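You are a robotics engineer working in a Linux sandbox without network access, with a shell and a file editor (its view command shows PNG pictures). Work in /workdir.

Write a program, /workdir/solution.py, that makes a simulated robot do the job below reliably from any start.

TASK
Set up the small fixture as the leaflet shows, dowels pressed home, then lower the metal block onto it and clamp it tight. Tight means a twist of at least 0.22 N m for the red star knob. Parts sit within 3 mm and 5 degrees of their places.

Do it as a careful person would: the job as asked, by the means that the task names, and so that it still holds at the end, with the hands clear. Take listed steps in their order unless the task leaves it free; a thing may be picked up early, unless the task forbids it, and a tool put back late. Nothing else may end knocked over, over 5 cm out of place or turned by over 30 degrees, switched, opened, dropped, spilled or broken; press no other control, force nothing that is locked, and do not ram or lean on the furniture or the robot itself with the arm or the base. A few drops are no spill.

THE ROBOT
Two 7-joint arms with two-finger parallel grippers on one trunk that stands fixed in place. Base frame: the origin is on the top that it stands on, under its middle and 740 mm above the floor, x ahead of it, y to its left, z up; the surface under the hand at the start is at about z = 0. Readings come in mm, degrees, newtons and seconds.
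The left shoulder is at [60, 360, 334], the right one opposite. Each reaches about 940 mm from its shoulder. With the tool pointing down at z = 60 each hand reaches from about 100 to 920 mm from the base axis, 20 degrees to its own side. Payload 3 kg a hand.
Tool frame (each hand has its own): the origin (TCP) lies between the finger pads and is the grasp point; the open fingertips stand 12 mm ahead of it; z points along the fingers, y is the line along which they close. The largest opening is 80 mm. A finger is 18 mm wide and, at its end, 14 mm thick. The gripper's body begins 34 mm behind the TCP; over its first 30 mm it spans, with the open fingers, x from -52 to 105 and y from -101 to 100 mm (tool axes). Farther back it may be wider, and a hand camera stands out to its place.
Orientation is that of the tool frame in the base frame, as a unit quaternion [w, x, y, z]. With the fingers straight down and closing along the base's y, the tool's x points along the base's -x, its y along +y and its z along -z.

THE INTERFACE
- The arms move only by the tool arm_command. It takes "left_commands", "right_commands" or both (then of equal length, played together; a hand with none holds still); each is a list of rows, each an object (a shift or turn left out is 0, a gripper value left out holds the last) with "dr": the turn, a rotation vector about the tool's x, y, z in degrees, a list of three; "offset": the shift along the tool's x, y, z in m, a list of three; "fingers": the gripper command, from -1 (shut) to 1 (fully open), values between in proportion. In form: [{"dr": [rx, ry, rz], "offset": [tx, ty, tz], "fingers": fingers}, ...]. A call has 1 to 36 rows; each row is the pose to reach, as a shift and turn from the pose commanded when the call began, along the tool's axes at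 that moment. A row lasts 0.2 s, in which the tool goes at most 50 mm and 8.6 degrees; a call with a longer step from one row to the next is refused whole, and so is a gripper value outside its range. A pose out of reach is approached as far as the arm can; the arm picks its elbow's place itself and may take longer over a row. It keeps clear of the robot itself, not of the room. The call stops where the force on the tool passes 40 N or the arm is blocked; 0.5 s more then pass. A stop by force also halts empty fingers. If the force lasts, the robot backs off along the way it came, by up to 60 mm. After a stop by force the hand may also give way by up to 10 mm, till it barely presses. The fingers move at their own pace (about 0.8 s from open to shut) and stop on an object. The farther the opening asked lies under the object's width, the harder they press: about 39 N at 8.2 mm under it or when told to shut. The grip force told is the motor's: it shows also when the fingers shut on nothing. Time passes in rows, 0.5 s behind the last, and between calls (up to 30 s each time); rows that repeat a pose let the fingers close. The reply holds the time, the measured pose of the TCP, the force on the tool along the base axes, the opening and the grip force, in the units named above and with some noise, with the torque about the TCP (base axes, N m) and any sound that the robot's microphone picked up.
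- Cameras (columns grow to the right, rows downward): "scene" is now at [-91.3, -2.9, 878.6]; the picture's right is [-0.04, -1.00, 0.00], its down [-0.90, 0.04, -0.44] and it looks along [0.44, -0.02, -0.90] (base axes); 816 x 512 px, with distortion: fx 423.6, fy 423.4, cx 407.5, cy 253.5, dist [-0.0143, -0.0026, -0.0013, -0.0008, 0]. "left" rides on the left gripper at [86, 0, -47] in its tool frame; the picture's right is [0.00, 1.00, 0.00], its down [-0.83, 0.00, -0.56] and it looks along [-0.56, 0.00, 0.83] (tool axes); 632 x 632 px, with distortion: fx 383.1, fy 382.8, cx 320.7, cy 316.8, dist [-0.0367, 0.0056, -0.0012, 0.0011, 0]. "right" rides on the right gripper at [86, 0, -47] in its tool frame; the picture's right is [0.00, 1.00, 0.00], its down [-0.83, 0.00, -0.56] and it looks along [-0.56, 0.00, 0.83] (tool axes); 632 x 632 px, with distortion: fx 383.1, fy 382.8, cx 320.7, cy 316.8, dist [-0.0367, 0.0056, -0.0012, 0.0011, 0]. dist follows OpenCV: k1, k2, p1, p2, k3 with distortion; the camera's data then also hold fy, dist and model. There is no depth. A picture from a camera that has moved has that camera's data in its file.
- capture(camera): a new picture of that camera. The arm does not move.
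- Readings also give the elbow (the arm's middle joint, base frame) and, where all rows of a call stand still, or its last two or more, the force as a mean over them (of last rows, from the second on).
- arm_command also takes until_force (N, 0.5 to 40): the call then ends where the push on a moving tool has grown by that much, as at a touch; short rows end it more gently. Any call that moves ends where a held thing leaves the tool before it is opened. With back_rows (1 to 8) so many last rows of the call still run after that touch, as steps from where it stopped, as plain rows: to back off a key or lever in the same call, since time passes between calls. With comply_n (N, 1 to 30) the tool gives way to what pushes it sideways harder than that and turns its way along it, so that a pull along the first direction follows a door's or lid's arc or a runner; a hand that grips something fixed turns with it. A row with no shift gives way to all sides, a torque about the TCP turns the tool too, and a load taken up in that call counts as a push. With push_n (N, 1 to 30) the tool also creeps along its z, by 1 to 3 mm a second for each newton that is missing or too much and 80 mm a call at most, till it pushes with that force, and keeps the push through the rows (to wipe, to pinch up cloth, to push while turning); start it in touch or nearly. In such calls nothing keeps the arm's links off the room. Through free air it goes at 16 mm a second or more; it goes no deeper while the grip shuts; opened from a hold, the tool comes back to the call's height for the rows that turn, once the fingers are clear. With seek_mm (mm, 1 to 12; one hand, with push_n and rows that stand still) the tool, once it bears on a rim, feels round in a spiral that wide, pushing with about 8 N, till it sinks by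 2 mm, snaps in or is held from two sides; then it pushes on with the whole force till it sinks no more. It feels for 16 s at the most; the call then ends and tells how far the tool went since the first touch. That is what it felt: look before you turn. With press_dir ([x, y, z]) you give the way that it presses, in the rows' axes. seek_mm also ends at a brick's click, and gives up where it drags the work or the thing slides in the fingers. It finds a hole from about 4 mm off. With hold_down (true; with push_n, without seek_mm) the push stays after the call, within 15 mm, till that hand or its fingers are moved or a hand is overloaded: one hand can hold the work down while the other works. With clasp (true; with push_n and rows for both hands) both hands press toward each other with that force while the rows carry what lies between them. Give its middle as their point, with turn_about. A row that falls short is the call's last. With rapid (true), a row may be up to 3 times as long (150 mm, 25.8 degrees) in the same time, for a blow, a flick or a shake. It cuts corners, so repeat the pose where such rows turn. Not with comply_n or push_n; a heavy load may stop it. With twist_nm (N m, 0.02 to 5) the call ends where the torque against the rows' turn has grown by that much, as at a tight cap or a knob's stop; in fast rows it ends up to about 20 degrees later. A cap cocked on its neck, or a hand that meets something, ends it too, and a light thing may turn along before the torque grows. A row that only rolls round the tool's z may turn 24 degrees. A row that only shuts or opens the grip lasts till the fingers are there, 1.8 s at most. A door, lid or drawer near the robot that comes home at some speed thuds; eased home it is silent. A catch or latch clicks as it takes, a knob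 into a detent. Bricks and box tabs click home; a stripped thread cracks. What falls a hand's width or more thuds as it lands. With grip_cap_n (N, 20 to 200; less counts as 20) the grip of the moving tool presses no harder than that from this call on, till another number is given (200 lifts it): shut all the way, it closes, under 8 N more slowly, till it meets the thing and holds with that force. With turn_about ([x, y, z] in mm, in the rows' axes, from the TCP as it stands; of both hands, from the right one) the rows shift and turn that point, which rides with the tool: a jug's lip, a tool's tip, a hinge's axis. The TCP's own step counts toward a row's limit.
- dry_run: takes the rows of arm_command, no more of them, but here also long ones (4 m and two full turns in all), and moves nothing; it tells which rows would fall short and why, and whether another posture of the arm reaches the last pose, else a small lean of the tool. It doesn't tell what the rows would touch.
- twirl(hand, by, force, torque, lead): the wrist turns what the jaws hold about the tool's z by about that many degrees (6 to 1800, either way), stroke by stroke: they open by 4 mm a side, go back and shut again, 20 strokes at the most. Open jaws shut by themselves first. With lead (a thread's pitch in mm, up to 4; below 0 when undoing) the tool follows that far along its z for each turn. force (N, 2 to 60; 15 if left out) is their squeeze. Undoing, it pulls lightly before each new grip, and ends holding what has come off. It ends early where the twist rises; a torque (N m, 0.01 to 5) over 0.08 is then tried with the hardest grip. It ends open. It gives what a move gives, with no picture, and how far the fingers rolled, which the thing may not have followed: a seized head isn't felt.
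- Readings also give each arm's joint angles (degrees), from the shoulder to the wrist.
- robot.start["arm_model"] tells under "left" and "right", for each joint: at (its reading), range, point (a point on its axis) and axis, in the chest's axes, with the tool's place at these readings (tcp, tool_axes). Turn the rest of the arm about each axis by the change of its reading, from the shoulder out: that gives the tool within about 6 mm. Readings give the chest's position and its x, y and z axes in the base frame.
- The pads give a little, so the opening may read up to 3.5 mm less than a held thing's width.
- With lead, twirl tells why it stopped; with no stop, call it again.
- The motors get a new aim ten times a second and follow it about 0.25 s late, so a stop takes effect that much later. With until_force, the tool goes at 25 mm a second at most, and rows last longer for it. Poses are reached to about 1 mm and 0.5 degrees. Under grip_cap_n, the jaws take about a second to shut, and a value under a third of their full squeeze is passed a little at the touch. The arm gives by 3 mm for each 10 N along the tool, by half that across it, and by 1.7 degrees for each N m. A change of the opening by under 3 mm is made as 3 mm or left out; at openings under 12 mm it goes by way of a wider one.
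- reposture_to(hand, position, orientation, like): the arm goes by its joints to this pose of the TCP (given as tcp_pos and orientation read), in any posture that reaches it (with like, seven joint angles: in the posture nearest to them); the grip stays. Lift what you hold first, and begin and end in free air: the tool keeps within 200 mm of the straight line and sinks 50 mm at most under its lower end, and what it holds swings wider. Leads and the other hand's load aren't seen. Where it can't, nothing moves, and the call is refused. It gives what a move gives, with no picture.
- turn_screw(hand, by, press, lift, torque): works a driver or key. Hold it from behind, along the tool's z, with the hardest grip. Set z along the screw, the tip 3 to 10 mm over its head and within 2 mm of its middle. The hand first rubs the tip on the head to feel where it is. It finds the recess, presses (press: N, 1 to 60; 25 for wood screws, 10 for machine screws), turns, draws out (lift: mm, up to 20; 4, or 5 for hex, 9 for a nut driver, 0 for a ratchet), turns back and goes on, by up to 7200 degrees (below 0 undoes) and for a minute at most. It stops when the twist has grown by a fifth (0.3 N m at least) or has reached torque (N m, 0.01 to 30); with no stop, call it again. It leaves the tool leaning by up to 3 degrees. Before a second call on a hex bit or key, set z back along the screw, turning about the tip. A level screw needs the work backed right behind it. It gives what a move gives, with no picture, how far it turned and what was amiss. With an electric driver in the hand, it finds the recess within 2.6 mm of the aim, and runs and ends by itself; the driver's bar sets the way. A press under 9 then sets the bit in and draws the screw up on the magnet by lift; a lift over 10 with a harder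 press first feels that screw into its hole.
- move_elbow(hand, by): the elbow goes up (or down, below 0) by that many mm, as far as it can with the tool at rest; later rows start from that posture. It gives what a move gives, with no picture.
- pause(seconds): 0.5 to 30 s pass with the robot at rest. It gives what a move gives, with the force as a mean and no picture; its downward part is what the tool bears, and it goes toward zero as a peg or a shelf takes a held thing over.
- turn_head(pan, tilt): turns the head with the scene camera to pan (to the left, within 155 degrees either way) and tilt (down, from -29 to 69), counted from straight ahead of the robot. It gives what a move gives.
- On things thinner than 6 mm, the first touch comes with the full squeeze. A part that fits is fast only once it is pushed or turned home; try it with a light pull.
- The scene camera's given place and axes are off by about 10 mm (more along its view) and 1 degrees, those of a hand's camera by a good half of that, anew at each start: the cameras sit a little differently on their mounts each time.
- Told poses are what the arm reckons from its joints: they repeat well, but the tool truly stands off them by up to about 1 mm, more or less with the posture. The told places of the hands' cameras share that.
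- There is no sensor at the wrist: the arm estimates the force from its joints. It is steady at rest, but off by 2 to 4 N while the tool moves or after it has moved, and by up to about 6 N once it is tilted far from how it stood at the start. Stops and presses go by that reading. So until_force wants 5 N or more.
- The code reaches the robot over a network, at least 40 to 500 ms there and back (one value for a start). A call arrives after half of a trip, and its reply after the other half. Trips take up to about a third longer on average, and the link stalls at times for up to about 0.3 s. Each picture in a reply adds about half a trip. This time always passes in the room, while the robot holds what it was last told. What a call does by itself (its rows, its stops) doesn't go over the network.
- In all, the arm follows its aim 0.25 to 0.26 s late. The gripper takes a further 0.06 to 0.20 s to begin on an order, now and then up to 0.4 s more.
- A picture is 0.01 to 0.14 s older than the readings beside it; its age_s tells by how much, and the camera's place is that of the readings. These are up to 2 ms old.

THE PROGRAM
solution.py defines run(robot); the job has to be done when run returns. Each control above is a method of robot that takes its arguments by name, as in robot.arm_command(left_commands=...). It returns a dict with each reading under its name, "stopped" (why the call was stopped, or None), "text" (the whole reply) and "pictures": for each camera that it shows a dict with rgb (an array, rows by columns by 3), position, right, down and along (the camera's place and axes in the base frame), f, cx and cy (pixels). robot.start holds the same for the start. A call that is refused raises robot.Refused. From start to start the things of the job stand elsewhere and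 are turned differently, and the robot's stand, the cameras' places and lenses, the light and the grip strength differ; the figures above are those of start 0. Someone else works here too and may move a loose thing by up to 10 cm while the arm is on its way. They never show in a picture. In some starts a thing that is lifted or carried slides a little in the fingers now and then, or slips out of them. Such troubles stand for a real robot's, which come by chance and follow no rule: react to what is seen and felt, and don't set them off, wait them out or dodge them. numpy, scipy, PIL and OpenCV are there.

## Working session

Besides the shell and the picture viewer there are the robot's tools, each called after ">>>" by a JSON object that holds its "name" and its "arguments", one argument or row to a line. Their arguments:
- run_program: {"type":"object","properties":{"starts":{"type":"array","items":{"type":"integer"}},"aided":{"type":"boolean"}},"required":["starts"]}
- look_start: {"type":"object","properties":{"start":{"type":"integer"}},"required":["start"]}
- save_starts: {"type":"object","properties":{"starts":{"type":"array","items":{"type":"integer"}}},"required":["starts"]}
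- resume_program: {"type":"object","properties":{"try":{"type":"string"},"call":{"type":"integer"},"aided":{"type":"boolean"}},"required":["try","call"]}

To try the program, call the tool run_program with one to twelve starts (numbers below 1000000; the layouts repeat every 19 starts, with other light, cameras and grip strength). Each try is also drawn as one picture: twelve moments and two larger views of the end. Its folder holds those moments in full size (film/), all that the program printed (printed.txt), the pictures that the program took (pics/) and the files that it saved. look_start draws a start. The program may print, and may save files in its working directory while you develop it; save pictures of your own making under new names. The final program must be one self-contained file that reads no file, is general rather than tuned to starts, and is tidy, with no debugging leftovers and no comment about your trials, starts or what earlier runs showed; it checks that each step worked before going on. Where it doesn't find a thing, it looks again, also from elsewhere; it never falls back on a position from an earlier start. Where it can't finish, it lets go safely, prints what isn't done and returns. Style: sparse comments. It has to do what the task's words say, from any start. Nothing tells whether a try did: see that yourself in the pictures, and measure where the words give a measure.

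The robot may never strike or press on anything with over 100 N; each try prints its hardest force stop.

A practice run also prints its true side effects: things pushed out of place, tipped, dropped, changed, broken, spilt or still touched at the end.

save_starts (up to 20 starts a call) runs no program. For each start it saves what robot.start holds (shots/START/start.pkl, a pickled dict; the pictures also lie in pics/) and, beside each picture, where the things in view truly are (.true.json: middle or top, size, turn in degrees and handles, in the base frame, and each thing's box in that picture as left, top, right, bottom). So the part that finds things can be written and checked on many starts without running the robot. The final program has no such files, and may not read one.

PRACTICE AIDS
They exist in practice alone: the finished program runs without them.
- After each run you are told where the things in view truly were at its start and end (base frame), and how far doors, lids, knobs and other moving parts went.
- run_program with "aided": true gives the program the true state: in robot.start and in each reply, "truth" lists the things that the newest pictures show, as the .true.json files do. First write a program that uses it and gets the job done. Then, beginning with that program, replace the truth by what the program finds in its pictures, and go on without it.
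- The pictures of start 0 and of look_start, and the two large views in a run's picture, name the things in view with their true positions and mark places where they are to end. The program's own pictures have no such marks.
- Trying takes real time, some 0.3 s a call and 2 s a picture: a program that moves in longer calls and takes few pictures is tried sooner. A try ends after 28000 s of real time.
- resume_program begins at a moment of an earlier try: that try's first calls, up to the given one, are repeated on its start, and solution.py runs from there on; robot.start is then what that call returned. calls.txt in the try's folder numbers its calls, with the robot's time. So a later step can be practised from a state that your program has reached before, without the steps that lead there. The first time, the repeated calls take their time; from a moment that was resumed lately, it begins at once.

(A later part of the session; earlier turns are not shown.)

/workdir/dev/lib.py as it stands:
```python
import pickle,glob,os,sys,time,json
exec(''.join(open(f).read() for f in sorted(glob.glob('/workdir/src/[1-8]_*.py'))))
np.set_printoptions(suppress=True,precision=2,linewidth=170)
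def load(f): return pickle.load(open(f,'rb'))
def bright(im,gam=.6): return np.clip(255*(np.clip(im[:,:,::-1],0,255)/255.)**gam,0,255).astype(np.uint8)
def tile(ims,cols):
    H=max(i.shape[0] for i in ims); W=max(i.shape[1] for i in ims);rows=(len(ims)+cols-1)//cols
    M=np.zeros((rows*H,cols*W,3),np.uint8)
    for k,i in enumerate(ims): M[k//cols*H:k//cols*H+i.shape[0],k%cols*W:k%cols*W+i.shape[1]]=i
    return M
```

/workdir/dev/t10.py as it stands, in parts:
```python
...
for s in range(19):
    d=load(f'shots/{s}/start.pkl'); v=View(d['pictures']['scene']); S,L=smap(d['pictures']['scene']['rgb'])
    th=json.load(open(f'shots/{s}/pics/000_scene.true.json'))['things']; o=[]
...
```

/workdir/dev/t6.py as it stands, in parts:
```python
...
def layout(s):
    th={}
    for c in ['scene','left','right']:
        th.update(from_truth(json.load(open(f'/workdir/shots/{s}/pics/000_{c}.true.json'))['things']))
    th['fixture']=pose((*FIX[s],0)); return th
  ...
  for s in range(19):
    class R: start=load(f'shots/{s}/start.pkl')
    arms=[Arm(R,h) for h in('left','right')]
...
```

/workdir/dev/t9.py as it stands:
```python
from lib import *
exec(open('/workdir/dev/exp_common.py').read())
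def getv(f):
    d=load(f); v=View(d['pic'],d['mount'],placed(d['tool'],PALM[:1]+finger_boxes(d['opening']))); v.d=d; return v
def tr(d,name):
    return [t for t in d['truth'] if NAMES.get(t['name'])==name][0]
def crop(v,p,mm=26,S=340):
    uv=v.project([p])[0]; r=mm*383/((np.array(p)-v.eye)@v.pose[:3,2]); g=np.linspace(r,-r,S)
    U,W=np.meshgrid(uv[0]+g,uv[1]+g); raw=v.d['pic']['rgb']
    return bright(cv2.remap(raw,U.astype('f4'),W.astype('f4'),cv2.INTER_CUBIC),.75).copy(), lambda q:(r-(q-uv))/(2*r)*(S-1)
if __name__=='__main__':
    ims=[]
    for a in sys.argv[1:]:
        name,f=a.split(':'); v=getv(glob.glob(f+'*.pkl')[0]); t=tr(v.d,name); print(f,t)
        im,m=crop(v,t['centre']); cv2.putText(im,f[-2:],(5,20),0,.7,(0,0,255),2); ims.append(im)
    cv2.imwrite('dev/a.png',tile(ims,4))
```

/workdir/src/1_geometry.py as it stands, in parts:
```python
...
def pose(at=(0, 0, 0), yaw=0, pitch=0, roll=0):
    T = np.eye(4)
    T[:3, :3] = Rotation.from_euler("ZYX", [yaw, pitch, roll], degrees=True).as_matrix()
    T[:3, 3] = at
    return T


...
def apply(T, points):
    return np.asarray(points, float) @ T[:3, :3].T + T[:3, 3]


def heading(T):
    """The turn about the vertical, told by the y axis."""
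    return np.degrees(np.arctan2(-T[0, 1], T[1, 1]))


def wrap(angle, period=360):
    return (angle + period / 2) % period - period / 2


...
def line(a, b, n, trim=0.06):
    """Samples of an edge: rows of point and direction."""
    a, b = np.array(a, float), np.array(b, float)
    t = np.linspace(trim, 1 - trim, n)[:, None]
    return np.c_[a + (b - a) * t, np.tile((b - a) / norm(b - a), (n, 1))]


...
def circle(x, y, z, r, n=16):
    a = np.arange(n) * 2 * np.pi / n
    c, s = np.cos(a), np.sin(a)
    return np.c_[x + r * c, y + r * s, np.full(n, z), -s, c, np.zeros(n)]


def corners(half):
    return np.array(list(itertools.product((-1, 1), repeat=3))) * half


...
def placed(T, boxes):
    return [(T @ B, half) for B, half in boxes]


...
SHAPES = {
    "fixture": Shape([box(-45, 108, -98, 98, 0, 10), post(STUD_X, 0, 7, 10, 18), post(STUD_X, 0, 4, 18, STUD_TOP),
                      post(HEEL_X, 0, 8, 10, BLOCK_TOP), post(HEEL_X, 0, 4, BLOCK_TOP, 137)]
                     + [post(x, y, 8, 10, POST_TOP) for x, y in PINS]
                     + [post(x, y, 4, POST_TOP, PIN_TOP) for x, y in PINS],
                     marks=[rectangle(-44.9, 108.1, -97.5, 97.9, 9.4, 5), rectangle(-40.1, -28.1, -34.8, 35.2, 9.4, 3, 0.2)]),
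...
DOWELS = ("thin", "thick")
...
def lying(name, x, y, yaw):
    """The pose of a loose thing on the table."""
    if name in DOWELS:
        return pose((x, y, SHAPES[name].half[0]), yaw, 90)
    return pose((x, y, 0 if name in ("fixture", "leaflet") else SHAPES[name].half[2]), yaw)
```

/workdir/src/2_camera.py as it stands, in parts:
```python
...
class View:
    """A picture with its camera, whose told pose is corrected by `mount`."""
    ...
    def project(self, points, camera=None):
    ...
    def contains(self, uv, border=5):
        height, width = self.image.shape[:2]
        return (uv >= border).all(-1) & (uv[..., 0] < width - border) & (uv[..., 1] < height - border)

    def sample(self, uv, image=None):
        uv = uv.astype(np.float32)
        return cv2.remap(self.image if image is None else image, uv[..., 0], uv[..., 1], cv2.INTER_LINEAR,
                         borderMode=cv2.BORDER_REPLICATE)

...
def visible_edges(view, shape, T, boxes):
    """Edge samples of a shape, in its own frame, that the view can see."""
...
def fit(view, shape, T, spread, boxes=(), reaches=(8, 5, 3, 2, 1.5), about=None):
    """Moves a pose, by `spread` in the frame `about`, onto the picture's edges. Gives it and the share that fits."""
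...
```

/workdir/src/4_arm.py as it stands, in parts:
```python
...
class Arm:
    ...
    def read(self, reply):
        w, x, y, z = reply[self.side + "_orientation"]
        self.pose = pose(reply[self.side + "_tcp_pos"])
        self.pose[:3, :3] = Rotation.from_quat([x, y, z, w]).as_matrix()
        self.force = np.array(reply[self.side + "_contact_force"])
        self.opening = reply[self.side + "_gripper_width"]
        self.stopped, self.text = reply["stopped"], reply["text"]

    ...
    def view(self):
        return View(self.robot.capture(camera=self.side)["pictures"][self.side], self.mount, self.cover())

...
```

View /workdir/dev/a.png

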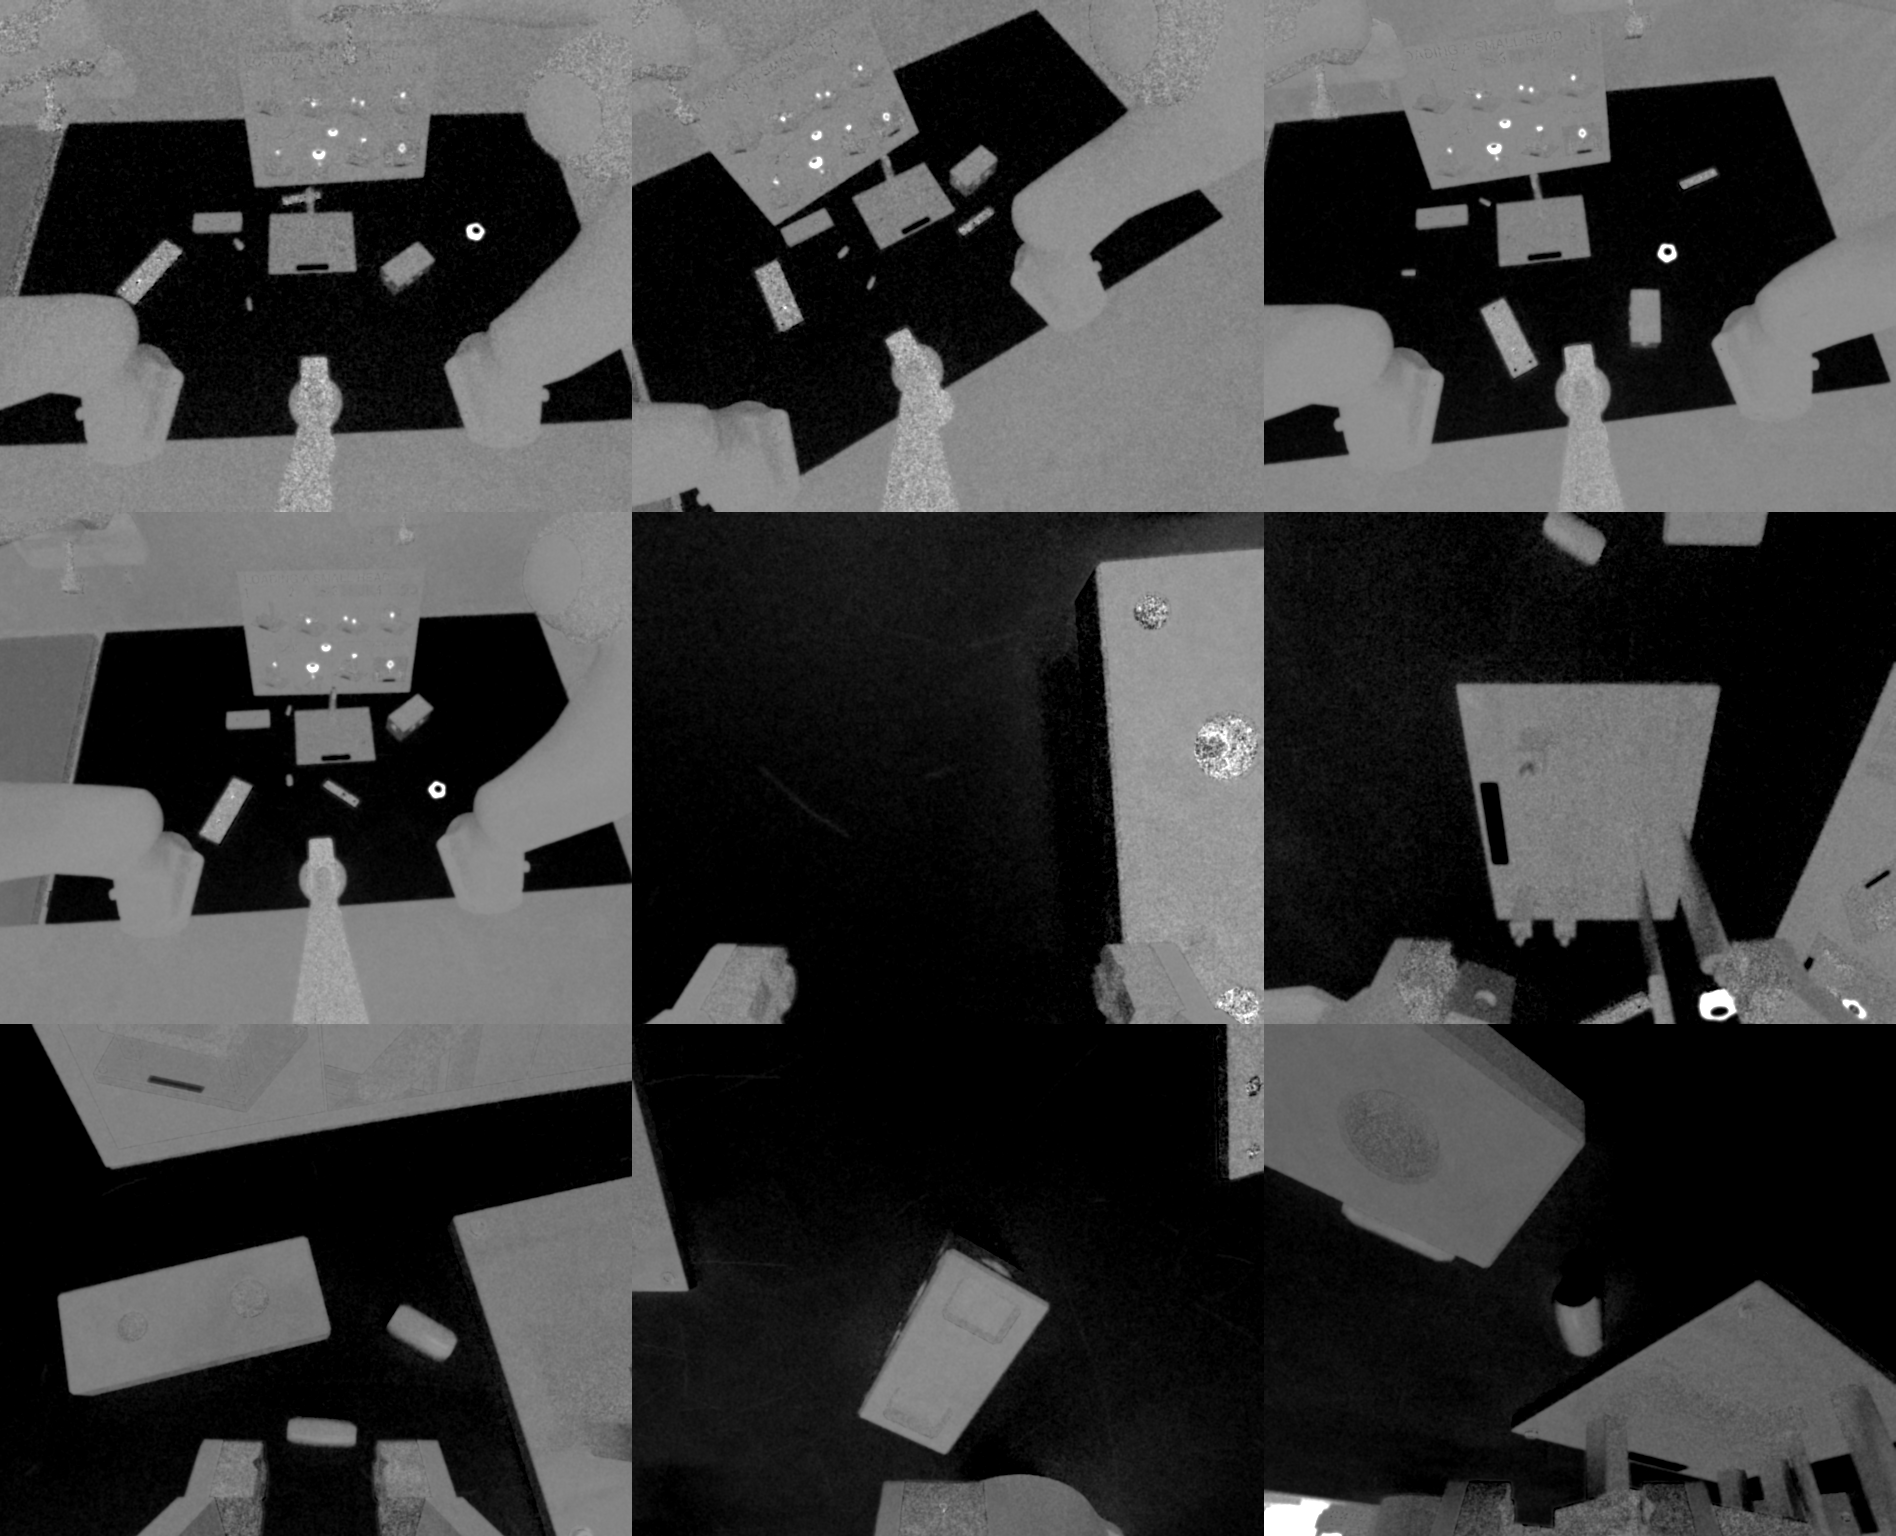

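```bash
cd /workdir; cat > src/3_search.py <<'EOF'
# ---------------------------------------------------------------- finding things

WORK_AREA = (-20, 720, -660, 620)
# A thing's upper face: its middle's x and its height in the thing's frame, its size, and the search's step in yaw.
FACES = {"fixture": (31.5, 10, 153, 196, 3), "leaflet": (15, 32, 28, 416, 2), "block": (0, 58, 53, 101, 5),
         "plate": (0, 18, 56, 158, 4), "holder": (0, 16, 44, 110, 5), "strap": (0, 12, 98, 24, 5),
         "knob": (0, 20, 32, 32, 180), "thick": (0, 9, 26, 15, 12), "thin": (0, 7, 26, 11, 12)}


def ramp(value, low, high):
    return np.clip((value - low) / (high - low), 0, 1)


class Finder:
    """Looks for things that lie on the mat in one view."""

    def __init__(self, view):
        self.view = view
        red, green, blue = np.moveaxis(np.log(view.image + 6), 2, 0)
        greenness = green - (red + blue) / 2
        mat = np.median(greenness[greenness > np.percentile(greenness, 97) - 0.13])
        self.red = ramp(red - green, 0.2, 0.5)
        self.yellow = ramp(green - blue, 0.4, 0.6) * ramp(red - green, -0.15, -0.05)
        self.foreign = np.maximum(ramp(mat - greenness, 0.05, 0.15), np.maximum(self.red, self.yellow))
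        self.known = np.ones_like(self.foreign)
        self.explain(view.cover)

    def explain(self, boxes):
        for B, half in boxes:
            points = apply(B, corners(half + 1.5))
            if ((points - self.view.eye) @ self.view.pose[:3, 2]).min() > 5:
                cv2.fillConvexPoly(self.known, cv2.convexHull(self.view.project(points).round().astype(np.int32)), 0)

    def scores(self, name, area, cell=2.0):
        """For each cell of the area, how well the thing's upper face fits there at best, and at which yaw."""
        _, height, length, width, step = FACES[name]
        grid = np.stack(np.meshgrid(np.arange(*area[:2], cell), np.arange(*area[2:], cell), height, indexing="ij"), -1)[:, :, 0]
        uv = self.view.project(grid)
        known = self.view.sample(uv, self.known) * self.view.contains(uv, 1)
        inner = self.view.sample(uv, np.maximum(self.red, self.yellow) if name == "knob" else self.foreign) * known
        floor = self.view.sample(self.view.project(grid * (1, 1, 0)), self.foreign) if name == "block" else 1
        outer = inner * floor + 0.3 * (1 - known)
        reach = np.arange(-1, 1.001, 1 / int(np.hypot(length, width) / 2 / cell + 7))
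        u, v = np.meshgrid(*[reach * (len(reach) // 2) * cell] * 2, indexing="ij")
        best, yaws = np.full(inner.shape, -1.0), np.zeros(inner.shape)
        for yaw in range(-40, 41, step) if name == "leaflet" else range(0, 180, step):
            c, s = np.cos(np.radians(yaw)), np.sin(np.radians(yaw))
            x, y = u * c + v * s, v * c - u * s
            out = np.maximum(np.abs(x) - length / 2, np.abs(y) - width / 2)
            face, rim = ramp(out, 1, -1) * (out > -10), ramp(out, 0.5, 2.5) * (out < 8)
            if name == "leaflet":
                rim *= x < length / 2
            score = (cv2.filter2D(inner, -1, face / face.sum(), borderType=cv2.BORDER_CONSTANT)
                     - cv2.filter2D(outer, -1, rim / rim.sum(), borderType=cv2.BORDER_REPLICATE))
            yaws[score > best] = yaw
            best = np.maximum(best, score)
        return grid.reshape(-1, 3), best.ravel(), yaws.ravel()

    def find(self, name, area=WORK_AREA):
        """The pose of a thing, up to half a turn, or None."""
        points, score, yaws = self.scores(name, area)
        k = score.argmax()
        if score[k] < 0.55:
            return None
        T = lying(name, *points[k, :2], yaws[k])
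        if name == "fixture":
            labels = [self.view.sample(self.view.project(apply(T, line((x, -30, 10), (x, 30, 10), 12)[:, :3]))[None],
                                       self.yellow).mean() for x in (-65.5, 65.5)]
            if max(labels) < 0.15:
                return None
            T = T @ pose(yaw=180 * (labels[1] > labels[0]))
        self.score = score[k]
        return T @ pose((-FACES[name][0], 0, 0))
EOF
cat > dev/t11.py <<'EOF'
from t6 import *
for s in range(19):
    d=load(f'shots/{s}/start.pkl'); v=View(d['pictures']['scene']); th=layout(s); t0=time.time()
    f=Finder(v); o=[]; off=np.zeros(2)
    for n in FACES:
        T=f.find(n)
        if T is None: o.append(f'{n}:NONE'); continue
        f.explain(placed(T,SHAPES[n].boxes))
        if n not in th: o.append(f'{n}:? {T[:2,3]}'); continue
        e=T[:2,3]-th[n][:2,3]
        if n=='fixture': off=e.copy()
        else: e-=off
        o.append(f'{n[:5]}:{f.score:.2f} {e[0]:.0f},{e[1]:.0f}'+('' if n in DOWELS+('knob',) else f',{wrap(heading(T)-heading(th[n]),180):.0f}'))
    print(s,'%.1fs'%(time.time()-t0),' | '.join(o))
EOF
python3 dev/t11.py
```

```text
0 7.0s fixtu:0.79 10,16,0 | leafl:0.90 -19,-0,0 | block:0.94 -0,0,1 | plate:0.79 2,0,2 | holde:0.62 -4,0,0 | strap:NONE | knob:0.76 -4,2 | thick:0.84 4,0 | thin:0.82 2,-1
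1 7.4s fixtu:0.85 -6,-8,0 | leafl:0.82 -21,-0,-1 | block:0.96 0,3,-1 | plate:0.89 4,0,0 | holde:0.71 -0,-2,0 | strap:0.85 -4,4,-2 | knob:0.74 -10,2 | thick:0.84 4,-2 | thin:0.85 4,-1
2 7.2s fixtu:0.81 -14,4,0 | leafl:0.89 -25,1,0 | block:0.89 242,313,-90 | plate:0.85 2,-3,1 | holde:0.57 -254,-338,-90 | strap:0.82 4,1,2 | knob:0.74 -2,3 | thick:0.84 2,0 | thin:0.81 2,-2
3 6.7s fixtu:0.81 4,0,0 | leafl:0.88 -20,-1,-1 | block:0.93 -0,0,1 | plate:0.87 2,1,-2 | holde:0.72 -6,0,0 | strap:0.83 -2,1,2 | knob:NONE | thick:0.86 2,0 | thin:0.85 0,1
4 6.7s fixtu:0.83 -4,14,0 | leafl:0.90 -21,4,-1 | block:0.93 -2,3,2 | plate:0.89 2,-1,1 | holde:0.73 -2,-2,0 | strap:0.82 -4,3,0 | knob:0.78 -2,2 | thick:0.86 2,-1 | thin:0.85 2,0
5 6.7s fixtu:0.81 -14,10,0 | leafl:0.88 -28,5,0 | block:0.92 6,-2,0 | plate:0.87 -6,-7,2 | holde:0.71 -8,-2,0 | strap:0.81 2,7,-1 | knob:0.72 4,12 | thick:0.86 4,-4 | thin:0.85 4,-2
6 6.8s fixtu:0.77 18,-2,0 | leafl:0.85 -18,2,1 | block:0.93 4,-3,1 | plate:0.88 -4,0,0 | holde:0.64 -6,2,0 | strap:0.81 4,-2,1 | knob:0.75 2,0 | thick:0.81 2,0 | thin:0.85 0,3
7 6.9s fixtu:0.83 -4,12,0 | leafl:0.81 -20,5,-1 | block:0.95 4,1,1 | plate:0.88 2,-3,0 | holde:0.70 -2,-2,0 | strap:0.86 -2,7,0 | knob:0.75 -2,5 | thick:0.85 4,0 | thin:0.83 2,-1
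8 6.8s fixtu:0.82 -12,22,-3 | leafl:0.92 -23,-4,-2 | block:0.93 -5,3,-4 | plate:0.90 12,2,-2 | holde:0.67 1,-4,0 | strap:0.87 -10,2,-4 | knob:0.72 -14,-2 | thick:0.87 7,-1 | thin:0.85 11,-1
9 7.2s fixtu:0.78 18,0,0 | leafl:0.89 -18,1,0 | block:0.91 0,-2,-1 | plate:0.89 -4,-3,0 | holde:0.63 -8,2,0 | strap:0.88 6,-2,2 | knob:0.77 2,0 | thick:0.84 -2,2 | thin:0.84 2,5
10 7.3s fixtu:0.75 -12,-4,0 | leafl:0.85 -15,-1,0 | block:0.86 -0,-6,0 | plate:0.90 -2,3,1 | holder:? [350. 220.] | strap:0.85 0,-4,2 | knob:0.73 0,-1 | thick:0.85 4,4 | thin:0.85 2,9
11 6.9s fixtu:0.84 -12,20,0 | leafl:0.87 -22,3,0 | block:0.95 4,-2,-1 | plate:0.87 -0,-3,2 | holde:0.69 -4,0,0 | strap:0.81 2,1,-1 | knob:0.73 -2,7 | thick:0.73 -2,1 | thin:0.68 -2,0
12 7.0s fixtu:0.80 -10,-6,0 | leafl:0.90 -21,2,0 | block:0.93 -0,4,-2 | plate:0.85 6,-3,1 | holde:0.77 -2,-2,0 | strap:0.80 0,4,-1 | knob:NONE | thick:0.84 2,-2 | thin:0.74 4,2
13 7.1s fixtu:0.68 16,30,0 | leafl:0.87 -14,-6,0 | block:0.91 4,-8,-1 | plate:0.85 0,6,-2 | holde:0.62 -0,6,0 | strap:0.85 -0,-4,1 | knob:NONE | thick:0.86 6,1 | thin:0.86 8,9
14 7.0s fixtu:0.76 2,-8,0 | leafl:0.82 -19,-1,-2 | block:0.92 -2,-3,-1 | plate:0.91 4,4,-1 | holde:0.64 -2,-2,0 | strap:0.87 -2,2,-2 | knob:0.75 -6,2 | thick:0.85 2,3 | thin:0.79 4,0
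15 7.3s fixtu:0.83 -14,-4,0 | leafl:0.88 -21,-5,0 | block:0.95 4,4,-2 | plate:0.85 4,-4,-1 | holde:0.70 -2,-6,0 | strap:0.84 2,5,-1 | knob:0.72 -4,3 | thick:0.82 6,2 | thin:0.80 4,-6
16 7.4s fixtu:0.77 4,-16,0 | leafl:0.87 -20,-2,0 | block:0.93 2,-3,0 | plate:0.87 -4,0,2 | holde:0.64 -8,0,0 | strap:0.83 2,-7,3 | knob:0.79 0,-3 | thick:0.84 6,-2 | thin:0.85 0,1
17 7.5s fixtu:0.78 6,-12,0 | leafl:0.89 -23,1,0 | block:0.92 2,-1,0 | plate:0.85 -2,0,-1 | holde:0.63 -6,-2,0 | strap:0.82 -0,0,-1 | knob:0.72 -4,-1 | thick:0.80 2,1 | thin:0.80 2,0
18 7.3s fixtu:0.83 -24,-4,0 | leafl:0.83 -23,-5,0 | block:0.95 8,3,3 | plate:0.84 2,-4,-2 | holde:0.69 -4,-4,0 | strap:0.81 4,2,2 | knob:0.79 4,2 | thick:0.84 2,-1 | thin:0.82 6,-1
```

```bash
cd /workdir; cat > src/3_search.py <<'EOF'
# ---------------------------------------------------------------- finding things

WORK_AREA = (-20, 720, -660, 620)
# The face that a thing turns upward: its middle's x, its height, its size in x and y, and the search's cell.
FACES = {"fixture": (31.5, 10, 153, 196, 4), "leaflet": (14, 8, 28, 420, 4), "holder": (0, 15, 46, 111, 3),
         "block": (0, 58, 53, 101, 3), "plate": (0, 18, 56, 158, 3), "strap": (0, 12, 98, 24, 2.5),
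         "knob": (0, 20, 34, 34, 2), "thick": (0, 9, 26, 15, 2), "thin": (0, 7, 26, 11, 2)}


def ramp(value, low, high):
    return np.clip((value - low) / (high - low), 0, 1)


def refit(view, name, T, boxes=(), slack=4):
    """Fits a thing that lies on the table and is known to about `slack` mm."""
    reach = np.clip(slack * view.focal[0] / norm(T[:3, 3] - view.eye), 2, 14)
    spread = [2 * slack, 2 * slack, 0.2, 0.05, 0.05, 0.01 if name == "knob" else 8 if name in DOWELS else 3]
    return fit(view, SHAPES[name], T, spread, boxes, np.geomspace(reach, 1.5, 5))


class Finder:
    """Looks for things that lie on the mat in one view."""

    def __init__(self, view):
        self.view, self.boxes = view, []
        red, green, blue = np.moveaxis(np.log(view.image + 6), 2, 0)
        greenness = green - (red + blue) / 2
        mat = np.median(greenness[greenness > np.percentile(greenness, 97) - 0.13])
        self.red = ramp(red - green, 0.2, 0.5)
        self.yellow = ramp(green - blue, 0.4, 0.6) * ramp(red - green, -0.15, -0.05)
        self.foreign = np.maximum(ramp(mat - greenness, 0.05, 0.15), np.maximum(self.red, self.yellow))
        self.free = np.ones_like(self.foreign)
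        self.explain(view.cover)

    def explain(self, boxes):
        """Takes what is known out of the search."""
        self.boxes += boxes
        for B, half in boxes:
            points = apply(B, corners(half + 1.5))
            if ((points - self.view.eye) @ self.view.pose[:3, 2]).min() > 5:
                cv2.fillConvexPoly(self.free, cv2.convexHull(self.view.project(points).round().astype(np.int32)), 0)

    def share(self, cue, points):
        return float(self.view.sample(self.view.project(points)[None], cue).mean())

    def candidates(self, name, area):
        """Places where the thing's upper face stands out from the mat, best first, with their scores."""
        middle, height, length, width, cell = FACES[name]
        x, y = np.meshgrid(np.arange(*area[:2], cell), np.arange(*area[2:], cell), indexing="ij")
        uv, uv_floor = (self.view.project(np.dstack([x, y, np.full(x.shape, z)])) for z in (height, 0))
        free = self.view.sample(uv, self.free) * self.view.contains(uv, 1)
        cue = self.view.sample(uv, np.maximum(self.red, self.yellow) if name == "knob" else self.foreign)
        inner = (cue - 0.5) * free
        outer = (cue * self.view.sample(uv_floor, self.foreign) - 0.5) * free
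        radius = np.hypot(length, width) / 2
        u, v = (np.mgrid[:2 * (n := int((radius + 10) / cell)) + 1, :2 * n + 1] - n) * cell
        best, yaws = np.zeros(x.shape), np.zeros(x.shape)
        step = min(15, np.degrees(2.5 * cell / radius))
        for yaw in {"leaflet": np.arange(-40, 40, step), "knob": [0]}.get(name, np.arange(0, 180, step)):
            c, s = np.cos(np.radians(yaw)), np.sin(np.radians(yaw))
            along, across = u * c + v * s, v * c - u * s
            out = np.maximum(np.abs(along) - length / 2, np.abs(across) - width / 2)
            face = ramp(out, cell / 2, -cell / 2) * (out > -12)
            rim = ramp(out, 0.5, 0.5 + cell) * (out < 4 * cell) * (along < length / 2 if name == "leaflet" else 1)
            score = (cv2.filter2D(inner, -1, face / face.sum(), borderType=cv2.BORDER_CONSTANT)
                     - cv2.filter2D(outer, -1, rim / rim.sum(), borderType=cv2.BORDER_CONSTANT))
            yaws[score > best] = yaw
            best = np.maximum(best, score)
        found = []
        while len(found) < 3 and best.max() > 0.58:
            k = np.unravel_index(best.argmax(), best.shape)
            found.append((best[k], x[k], y[k], yaws[k]))
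            best[np.hypot(x - x[k], y - y[k]) < radius + 3] = 0
        return [(score, lying(name, x, y, yaw + turn) @ pose((-middle, 0, 0)))
                for score, x, y, yaw in found for turn in ((0, 180) if name in ("fixture", "plate", "strap") else (0,))]

    def find(self, name, area=WORK_AREA):
        """The best pose for a thing with a grade from 0 to 2, or None."""
        graded = []
        for score, T in self.candidates(name, area):
            if name == "fixture" and self.share(self.yellow, apply(T, line((-34, -30, 10), (-34, 30, 10), 12)[:, :3])) < 0.15:
                continue
            T, fits = refit(self.view, name, T, self.boxes)
            graded.append((T, score + fits))
        self.graded = graded
        return max(graded, key=lambda found: found[1], default=None)
EOF
cat > dev/t11.py <<'EOF'
from t6 import *
for s in range(19):
    d=load(f'shots/{s}/start.pkl'); v=View(d['pictures']['scene']); th=layout(s); t0=time.time()
    f=Finder(v); o=[]; off=np.zeros(2)
    for n in FACES:
        r=f.find(n)
        if r is None: o.append(f'{n}:NONE'); continue
        T,g=r
        f.explain(placed(T,SHAPES[n].boxes))
        if n not in th: o.append(f'{n}:? {T[:2,3]}'); continue
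        e=T[:2,3]-th[n][:2,3]
        if n=='fixture': off=e.copy()
        else: e-=off
        rest=max([q for U,q in f.graded if norm(U[:2,3]-T[:2,3])>20],default=0)
        o.append(f'{n[:5]}:{g:.2f}/{rest:.1f} {e[0]:.0f},{e[1]:.0f}'+('' if n in DOWELS+('knob',) else f',{wrap(heading(T)-heading(th[n]),180):.0f}'))
    print(s,'%.1fs'%(time.time()-t0),'|'.join(o))
EOF
python3 dev/t11.py
```

```text
0 2.9s fixtu:1.79/0.0 10,15,-0|leafl:1.88/0.0 3,-4,-0|holde:1.85/1.3 4,2,-0|block:1.76/1.5 -2,0,0|plate:1.83/0.0 3,3,0|strap:1.60/0.0 3,0,-0|knob:1.74/0.0 -2,1|thick:1.51/1.3 -140,-33|thin:1.90/0.0 150,32
1 2.8s fixtu:1.74/0.0 -6,-8,-1|leafl:1.85/0.0 -2,-2,-0|holde:1.75/1.3 3,-3,-0|block:1.80/1.4 -1,3,-1|plate:1.87/0.0 5,-0,-1|strap:1.82/0.0 -4,2,-1|knob:1.80/0.0 -4,-0|thick:1.60/1.5 2,-3|thin:1.47/1.2 6,-2
2 2.7s fixtu:1.70/0.0 -14,3,-0|leafl:1.93/0.0 -3,1,-0|holde:1.71/1.3 1,-1,-0|block:1.78/1.4 2,2,-0|plate:1.82/0.0 2,-1,0|strap:1.85/0.0 2,2,-0|knob:1.61/0.0 -1,2|thick:1.60/1.3 134,359|thin:1.63/0.0 -128,-366
3 2.9s fixtu:1.87/0.0 3,-0,-0|leafl:1.85/0.0 3,-3,-0|holde:1.90/1.3 2,1,-0|block:1.74/1.4 0,-0,0|plate:1.90/0.0 2,1,-1|strap:1.87/0.0 -1,1,-0|knob:NONE|thick:1.58/1.5 -1,-1|thin:1.59/0.0 4,3
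4 3.0s fixtu:1.71/0.0 -5,14,-0|leafl:1.85/1.4 -3,2,-1|holde:1.92/1.3 3,-0,-1|block:1.83/1.3 -2,3,-0|plate:1.90/1.0 3,-0,-0|strap:1.78/1.2 -3,3,-1|knob:1.75/0.0 1,0|thick:1.58/1.3 -38,-35|thin:1.84/0.0 50,35
5 3.1s fixtu:1.61/0.0 -15,10,1|leafl:1.52/0.0 -6,5,1|holde:1.73/1.4 -4,-1,1|block:1.82/1.4 5,-2,1|plate:1.74/0.0 -5,-6,1|strap:1.76/1.2 3,7,0|knob:1.58/0.0 6,10|thick:1.47/1.4 4,-8|thin:1.44/1.3 2,-0
6 3.0s fixtu:1.75/0.0 20,-2,0|leafl:1.68/0.0 2,-3,0|holde:1.82/1.3 -1,4,0|block:1.78/1.5 -1,-1,0|plate:1.89/0.0 -5,-0,1|strap:1.84/0.0 4,-4,0|knob:1.82/0.0 3,-1|thick:1.57/1.2 3,-4|thin:1.49/1.4 -6,3
7 3.1s fixtu:1.75/0.0 -4,13,-0|leafl:1.65/0.0 -1,-0,-0|holde:1.77/1.3 2,-2,0|block:1.85/1.5 2,1,0|plate:1.86/0.0 4,-2,-1|strap:1.82/0.0 -2,6,-1|knob:1.75/0.0 0,2|thick:1.56/1.4 5,-4|thin:1.62/1.4 6,-0
8 3.1s fixtu:1.75/0.0 -14,22,-2|leafl:1.87/1.0 -1,-5,-3|holde:1.87/1.5 8,-2,-2|block:1.86/1.4 -5,3,-1|plate:1.92/0.0 14,2,-2|strap:1.82/1.3 -8,1,-2|knob:1.78/0.0 -9,-2|thick:1.63/1.3 7,1|thin:1.38/1.3 16,-2
9 3.0s fixtu:1.77/0.0 19,0,1|leafl:1.51/0.0 1,8,0|holde:1.94/1.4 -2,4,0|block:1.69/1.3 -3,-3,0|plate:1.93/0.0 -4,-2,1|strap:1.89/0.0 5,-2,1|knob:1.83/0.0 1,-2|thick:1.53/1.3 158,-164|thin:1.61/0.0 -156,166
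10 3.0s fixtu:1.68/0.0 -10,-5,-0|leafl:1.74/1.4 1,-4,-0|holder:? [355.97 221.23]|block:1.64/1.4 -4,-4,0|plate:1.93/0.0 -3,4,0|strap:1.88/0.0 1,-4,-0|knob:1.65/0.0 2,-2|thick:1.55/1.5 3,3|thin:1.64/0.0 2,10
11 3.1s fixtu:1.78/0.0 -13,19,1|leafl:1.95/0.0 -1,3,1|holde:1.74/1.3 -1,1,0|block:1.85/1.3 3,-0,1|plate:1.89/0.9 -1,-3,1|strap:1.81/0.0 4,2,1|knob:1.59/0.0 2,6|thick:1.53/1.3 -1,4|thin:1.42/1.3 -1,2
12 3.0s fixtu:1.77/0.0 -11,-5,0|leafl:1.70/1.3 -2,-0,-0|holde:1.57/1.3 1,-3,-0|block:1.73/1.3 -1,4,0|plate:1.87/1.1 6,-3,-0|strap:1.78/0.0 2,2,0|knob:NONE|thick:1.49/1.2 5,1|thin:1.33/0.0 7,3
13 3.2s fixtu:1.48/0.0 17,32,1|leafl:1.78/1.3 5,5,-1|holde:1.89/1.2 5,6,-1|block:1.72/1.2 2,-9,-1|plate:1.80/1.0 -0,6,-0|strap:1.88/0.9 -2,-5,-0|knob:NONE|thick:1.42/1.4 -6,266|thin:1.74/1.5 23,-254
14 3.1s fixtu:1.76/0.0 2,-9,-1|leafl:1.58/0.0 2,0,-1|holde:1.85/1.3 7,1,-1|block:1.75/1.4 -2,-3,-0|plate:1.93/0.0 4,5,-1|strap:1.89/1.2 -1,3,-1|knob:1.79/0.0 -5,1|thick:1.34/1.3 206,1|thin:1.73/0.0 -193,6
15 3.0s fixtu:1.72/0.0 -13,-4,-0|leafl:1.67/0.0 -2,-4,0|holde:1.54/1.4 1,-5,0|block:1.85/1.4 2,4,-1|plate:1.86/0.0 5,-4,-0|strap:1.78/0.0 0,4,-0|knob:1.63/0.0 -2,2|thick:1.39/1.2 9,3|thin:1.44/0.0 4,-10
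16 2.9s fixtu:1.80/0.0 3,-17,0|leafl:1.81/0.0 2,-6,1|holde:1.61/1.4 1,2,-0|block:1.73/1.4 0,-1,-1|plate:1.91/0.0 -1,2,1|strap:1.86/0.7 5,-8,1|knob:1.74/0.0 2,-2|thick:1.57/1.3 -151,162|thin:1.82/0.0 154,-161
17 3.0s fixtu:1.76/0.0 6,-13,-0|leafl:1.76/0.0 2,2,1|holde:1.54/1.5 1,0,0|block:1.76/1.3 0,1,-0|plate:1.89/0.0 0,1,0|strap:1.84/0.0 1,-1,-0|knob:1.60/0.0 -4,2|thick:1.52/1.4 2,-3|thin:1.56/1.3 4,1
18 3.1s fixtu:1.72/0.0 -24,-4,1|leafl:1.43/1.1 -4,0,1|holde:1.72/1.5 -1,-4,0|block:1.76/1.5 5,3,2|plate:1.87/0.0 3,-2,-0|strap:1.80/1.2 4,2,-0|knob:1.80/0.0 5,2|thick:1.70/1.5 -0,-4|thin:1.43/1.2 7,-2
```

```bash
cd /workdir; python3 - <<'EOF'
s=open('src/3_search.py').read()
s=s.replace('''"holder": (0, 15, 46, 111, 3),
         "block": (0, 58, 53, 101, 3), "plate"''','''"block": (0, 58, 53, 101, 3),
         "holder": (0, 15, 46, 111, 3), "plate"''')
s=s.replace('''

def ramp(''','''
RIVALS = {"block": "holder", "holder": "block", "thin": "thick", "thick": "thin"}


def around(T, radius):
    return T[0, 3] - radius, T[0, 3] + radius, T[1, 3] - radius, T[1, 3] + radius


def ramp(''',1)
s=s.replace('''        x, y = np.meshgrid(np.arange(*area[:2], cell), np.arange(*area[2:], cell), indexing="ij")
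''','''        radius = np.hypot(length, width) / 2
        n = int(radius / cell) + 5
        x, y = np.mgrid[area[0] - n * cell:area[1] + n * cell:cell, area[2] - n * cell:area[3] + n * cell:cell]
''')
s=s.replace('''        radius = np.hypot(length, width) / 2
        u, v = (np.mgrid[:2 * (n := int((radius + 10) / cell)) + 1, :2 * n + 1] - n) * cell
''','''        u, v = np.mgrid[-n:n + 1, -n:n + 1] * cell
''')
s=s.replace('''        found = []
        while len(found)''','''        x, y, best, yaws = (a[n:-n, n:-n] for a in (x, y, best, yaws))
        found = []
        while len(found)''')
s=s[:s.index("    def find(self, name")]+'''    def graded(self, name, area):
        """Fitted poses for a thing, best first, with grades from 0 to 2."""
        found = []
        for score, T in self.candidates(name, area):
            if name != "fixture" or self.share(self.yellow, apply(T, line((-34, -30, 10), (-34, 30, 10), 12)[:, :3])) > 0.15:
                T, fits = refit(self.view, name, T, self.boxes)
                found.append((T, score + fits))
        return sorted(found, key=lambda pair: -pair[1])

    def find(self, name, area=WORK_AREA):
        """The pose of a thing, or None. The two dowels are told apart only from close by."""
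        for T, grade in self.graded(name, area):
            if name in RIVALS and (name not in DOWELS or norm(T[:3, 3] - self.view.eye) < 350):
                rivals = self.graded(RIVALS[name], around(T, 8 if name in DOWELS else 45))
                if rivals and rivals[0][1] > grade:
                    continue
            if grade > 1.1:
                return T
        return None
'''
open('src/3_search.py','w').write(s)
EOF
cat > dev/t12.py <<'EOF'
from t9 import *
def overlay(v,name,T,p):
    im,m=crop(v,p,22)
    e=visible_edges(v,SHAPES[name],T,[])
    for q in m(v.project(apply(T,e[:,:3]))): cv2.circle(im,tuple(int(round(c)) for c in q),1,(0,0,255),-1)
    return im
L=[('thin','009_start8/18'),('thin','009_start8/19'),('thin','009_start8/20'),('thin','009_start8/21'),('thin','010_start1/18'),('thin','010_start1/19'),('thin','010_start1/20'),('thin','010_start1/21'),('thick','010_start1/29'),('thick','010_start1/30'),('thick','010_start1/18'),('thick','010_start1/19')]
if __name__=='__main__':
  ims=[]
  for name,f in L:
    v=getv(glob.glob(f'runs/{f}_*.pkl')[0]); t=tr(v.d,name); F=Finder(v); A=around(pose(t['centre']),15)
    g=F.graded(name,A); r=F.graded(RIVALS[name],A)
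    print(name,f,t['centre'],[(T[:3,3].round(1),round(heading(T),1),round(q,2)) for T,q in g],[round(q,2) for T,q in r])
    if g: ims.append(overlay(v,name,g[0][0],t['centre']))
  cv2.imwrite('dev/a.png',tile(ims,4))
EOF
python3 dev/t12.py
```

```text
thin 009_start8/18 [389.0, 305.0, 6.0] [(array([389.8, 305.4,   6. ]), np.float64(61.7), np.float64(1.54))] [np.float64(1.04)]
thin 009_start8/19 [389.0, 305.0, 6.0] [(array([387.2, 306.4,   6. ]), np.float64(60.6), np.float64(1.43))] [np.float64(1.15)]
thin 009_start8/20 [389.0, 305.0, 6.0] [(array([388.6, 305.9,   5.9]), np.float64(62.3), np.float64(1.34))] []
thin 009_start8/21 [389.0, 304.0, 6.0] [] []
thin 010_start1/18 [354.0, 129.0, 6.0] [(array([352.5, 128.7,   6. ]), np.float64(71.2), np.float64(1.59))] [np.float64(1.11)]
thin 010_start1/19 [354.0, 129.0, 6.0] [(array([352.5, 128. ,   6. ]), np.float64(71.1), np.float64(1.51))] [np.float64(0.98)]
thin 010_start1/20 [354.0, 129.0, 6.0] [(array([352.9, 127.3,   6. ]), np.float64(71.2), np.float64(1.5))] []
thin 010_start1/21 [387.0, 137.0, 6.0] [] []
thick 010_start1/29 [384.0, 78.0, 8.0] [(array([383.2,  77.9,   8. ]), np.float64(42.2), np.float64(1.56))] [np.float64(1.79)]
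thick 010_start1/30 [384.0, 78.0, 8.0] [(array([384.5,  77.7,   8.1]), np.float64(43.8), np.float64(1.54))] [np.float64(1.49)]
thick 010_start1/18 [384.0, 78.0, 8.0] [(array([382.4,  76.9,   8. ]), np.float64(43.9), np.float64(1.76))] [np.float64(1.74)]
thick 010_start1/19 [384.0, 78.0, 8.0] [(array([382.1,  76.2,   8. ]), np.float64(42.8), np.float64(1.7))] [np.float64(1.66)]
```

View /workdir/dev/a.png

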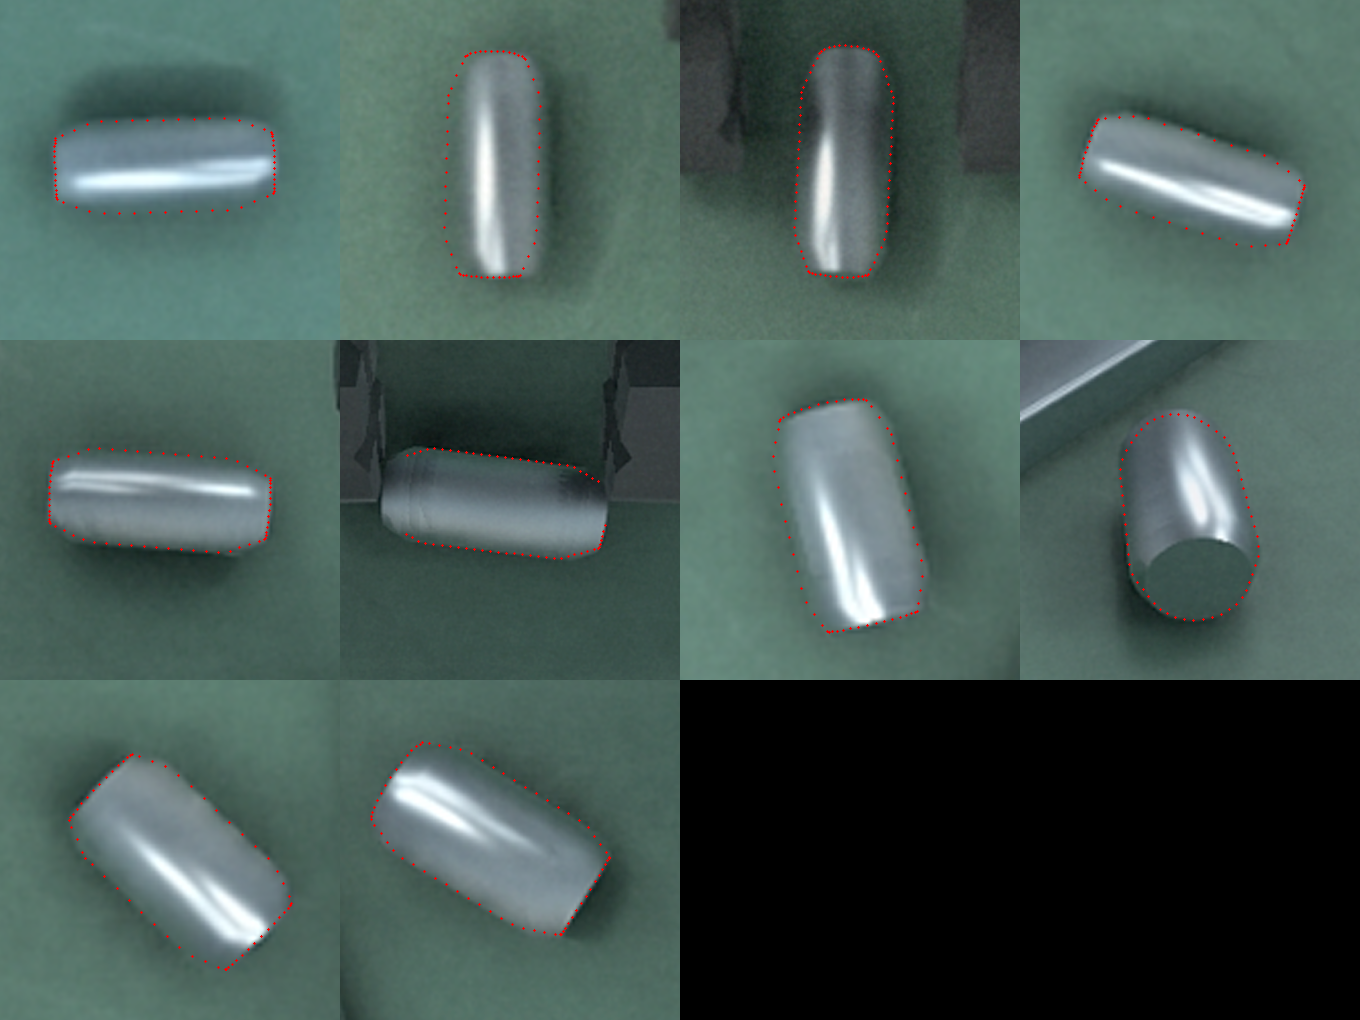

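```bash
cd /workdir; cat > dev/t13.py <<'EOF'
from t12 import *
from t6 import layout
def bulk(v,T):
    L=np.log(v.image+6); gr=L[...,1]-(L[...,0]+L[...,2])/2
    yaw=np.degrees(np.arctan2(T[1,2],T[0,2]))
    x,y=np.mgrid[-7:7.1:1,-15:15.1:.5]
    P=apply(pose(T[:3,3],yaw),np.dstack([x,y,0*x+1]))
    prof=v.sample(v.project(P),gr).mean(0)
    mat=np.median(np.r_[prof[:6],prof[-6:]]); d=np.clip(mat-prof,0,None)
    return d.sum()*.5/np.sort(d)[-5:].mean(), d.sum()*.5, d.max()
for s in range(19):
    d=load(f'shots/{s}/start.pkl'); th=layout(s); o=[]
    for cam in('scene','left'):
      v=View(d['pictures'][cam]); f=Finder(v)
      for n in DOWELS:
        g=f.graded('thin',around(th[n],45 if cam=='scene' else 20))
        g=[q for q in g if q[1]>1.25]
        o.append(f'{n} %.1f %.2f %.2f'%bulk(v,g[0][0]) if g else '-'*18)
    print(s,' | '.join(o))
for name,f in L:
    v=getv(glob.glob(f'runs/{f}_*.pkl')[0]); t=tr(v.d,name); F=Finder(v); g=F.graded('thin',around(pose(t['centre']),15))
    if g: print(name,f,np.round(bulk(v,g[0][0]),2))
EOF
python3 dev/t13.py
```

```text
0 thin 11.9 2.31 0.19 | thick 15.3 3.09 0.20 | ------------------ | thick 14.1 2.96 0.21
1 thin 12.4 2.54 0.21 | thick 15.1 3.04 0.20 | thin 10.4 1.92 0.19 | thick 14.2 2.59 0.18
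2 thin 14.0 2.29 0.16 | thick 15.3 2.63 0.17 | ------------------ | ------------------
3 thin 11.6 2.27 0.20 | thick 15.2 3.25 0.22 | ------------------ | ------------------
4 thin 11.8 2.51 0.22 | thick 14.9 3.24 0.22 | ------------------ | ------------------
5 thin 11.4 2.38 0.21 | thick 11.6 2.42 0.21 | ------------------ | ------------------
6 thin 11.8 2.34 0.20 | thick 15.1 3.05 0.20 | ------------------ | ------------------
7 thin 12.4 2.36 0.19 | thick 14.3 2.87 0.20 | thin 10.3 2.01 0.20 | ------------------
8 thin 11.5 2.30 0.20 | thick 16.0 3.26 0.20 | ------------------ | ------------------
9 thin 12.5 2.39 0.19 | thick 13.8 2.83 0.21 | thin 11.3 2.44 0.22 | ------------------
10 thin 13.2 2.54 0.19 | thick 15.6 3.24 0.21 | ------------------ | ------------------
11 thin 13.1 2.39 0.18 | thick 14.6 2.83 0.19 | ------------------ | ------------------
12 thin 11.0 1.86 0.17 | thick 15.3 3.10 0.20 | ------------------ | ------------------
13 thin 13.4 2.67 0.20 | thick 16.1 3.19 0.20 | ------------------ | thick 14.5 2.78 0.19
14 thin 12.0 2.15 0.18 | thick 15.3 3.04 0.20 | ------------------ | ------------------
15 thin 12.0 2.24 0.19 | thick 13.8 2.96 0.21 | thin 10.5 2.07 0.20 | ------------------
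16 thin 13.2 2.68 0.20 | thick 16.5 3.02 0.18 | ------------------ | ------------------
17 thin 14.5 2.64 0.18 | thick 15.4 2.92 0.19 | ------------------ | thick 13.2 2.55 0.19
18 thin 11.5 2.13 0.19 | thick 15.2 3.07 0.20 | ------------------ | ------------------
thin 009_start8/18 [10.04  2.15  0.21]
thin 009_start8/19 [9.91 2.18 0.22]
thin 009_start8/20 [9.21 1.55 0.17]
thin 010_start1/18 [10.19  2.18  0.22]
thin 010_start1/19 [10.57  2.24  0.22]
thin 010_start1/20 [9.53 1.9  0.2 ]
thick 010_start1/29 [13.5   2.64  0.2 ]
thick 010_start1/30 [13.4   2.22  0.17]
thick 010_start1/18 [14.17  2.89  0.21]
thick 010_start1/19 [14.14  2.8   0.2 ]
```

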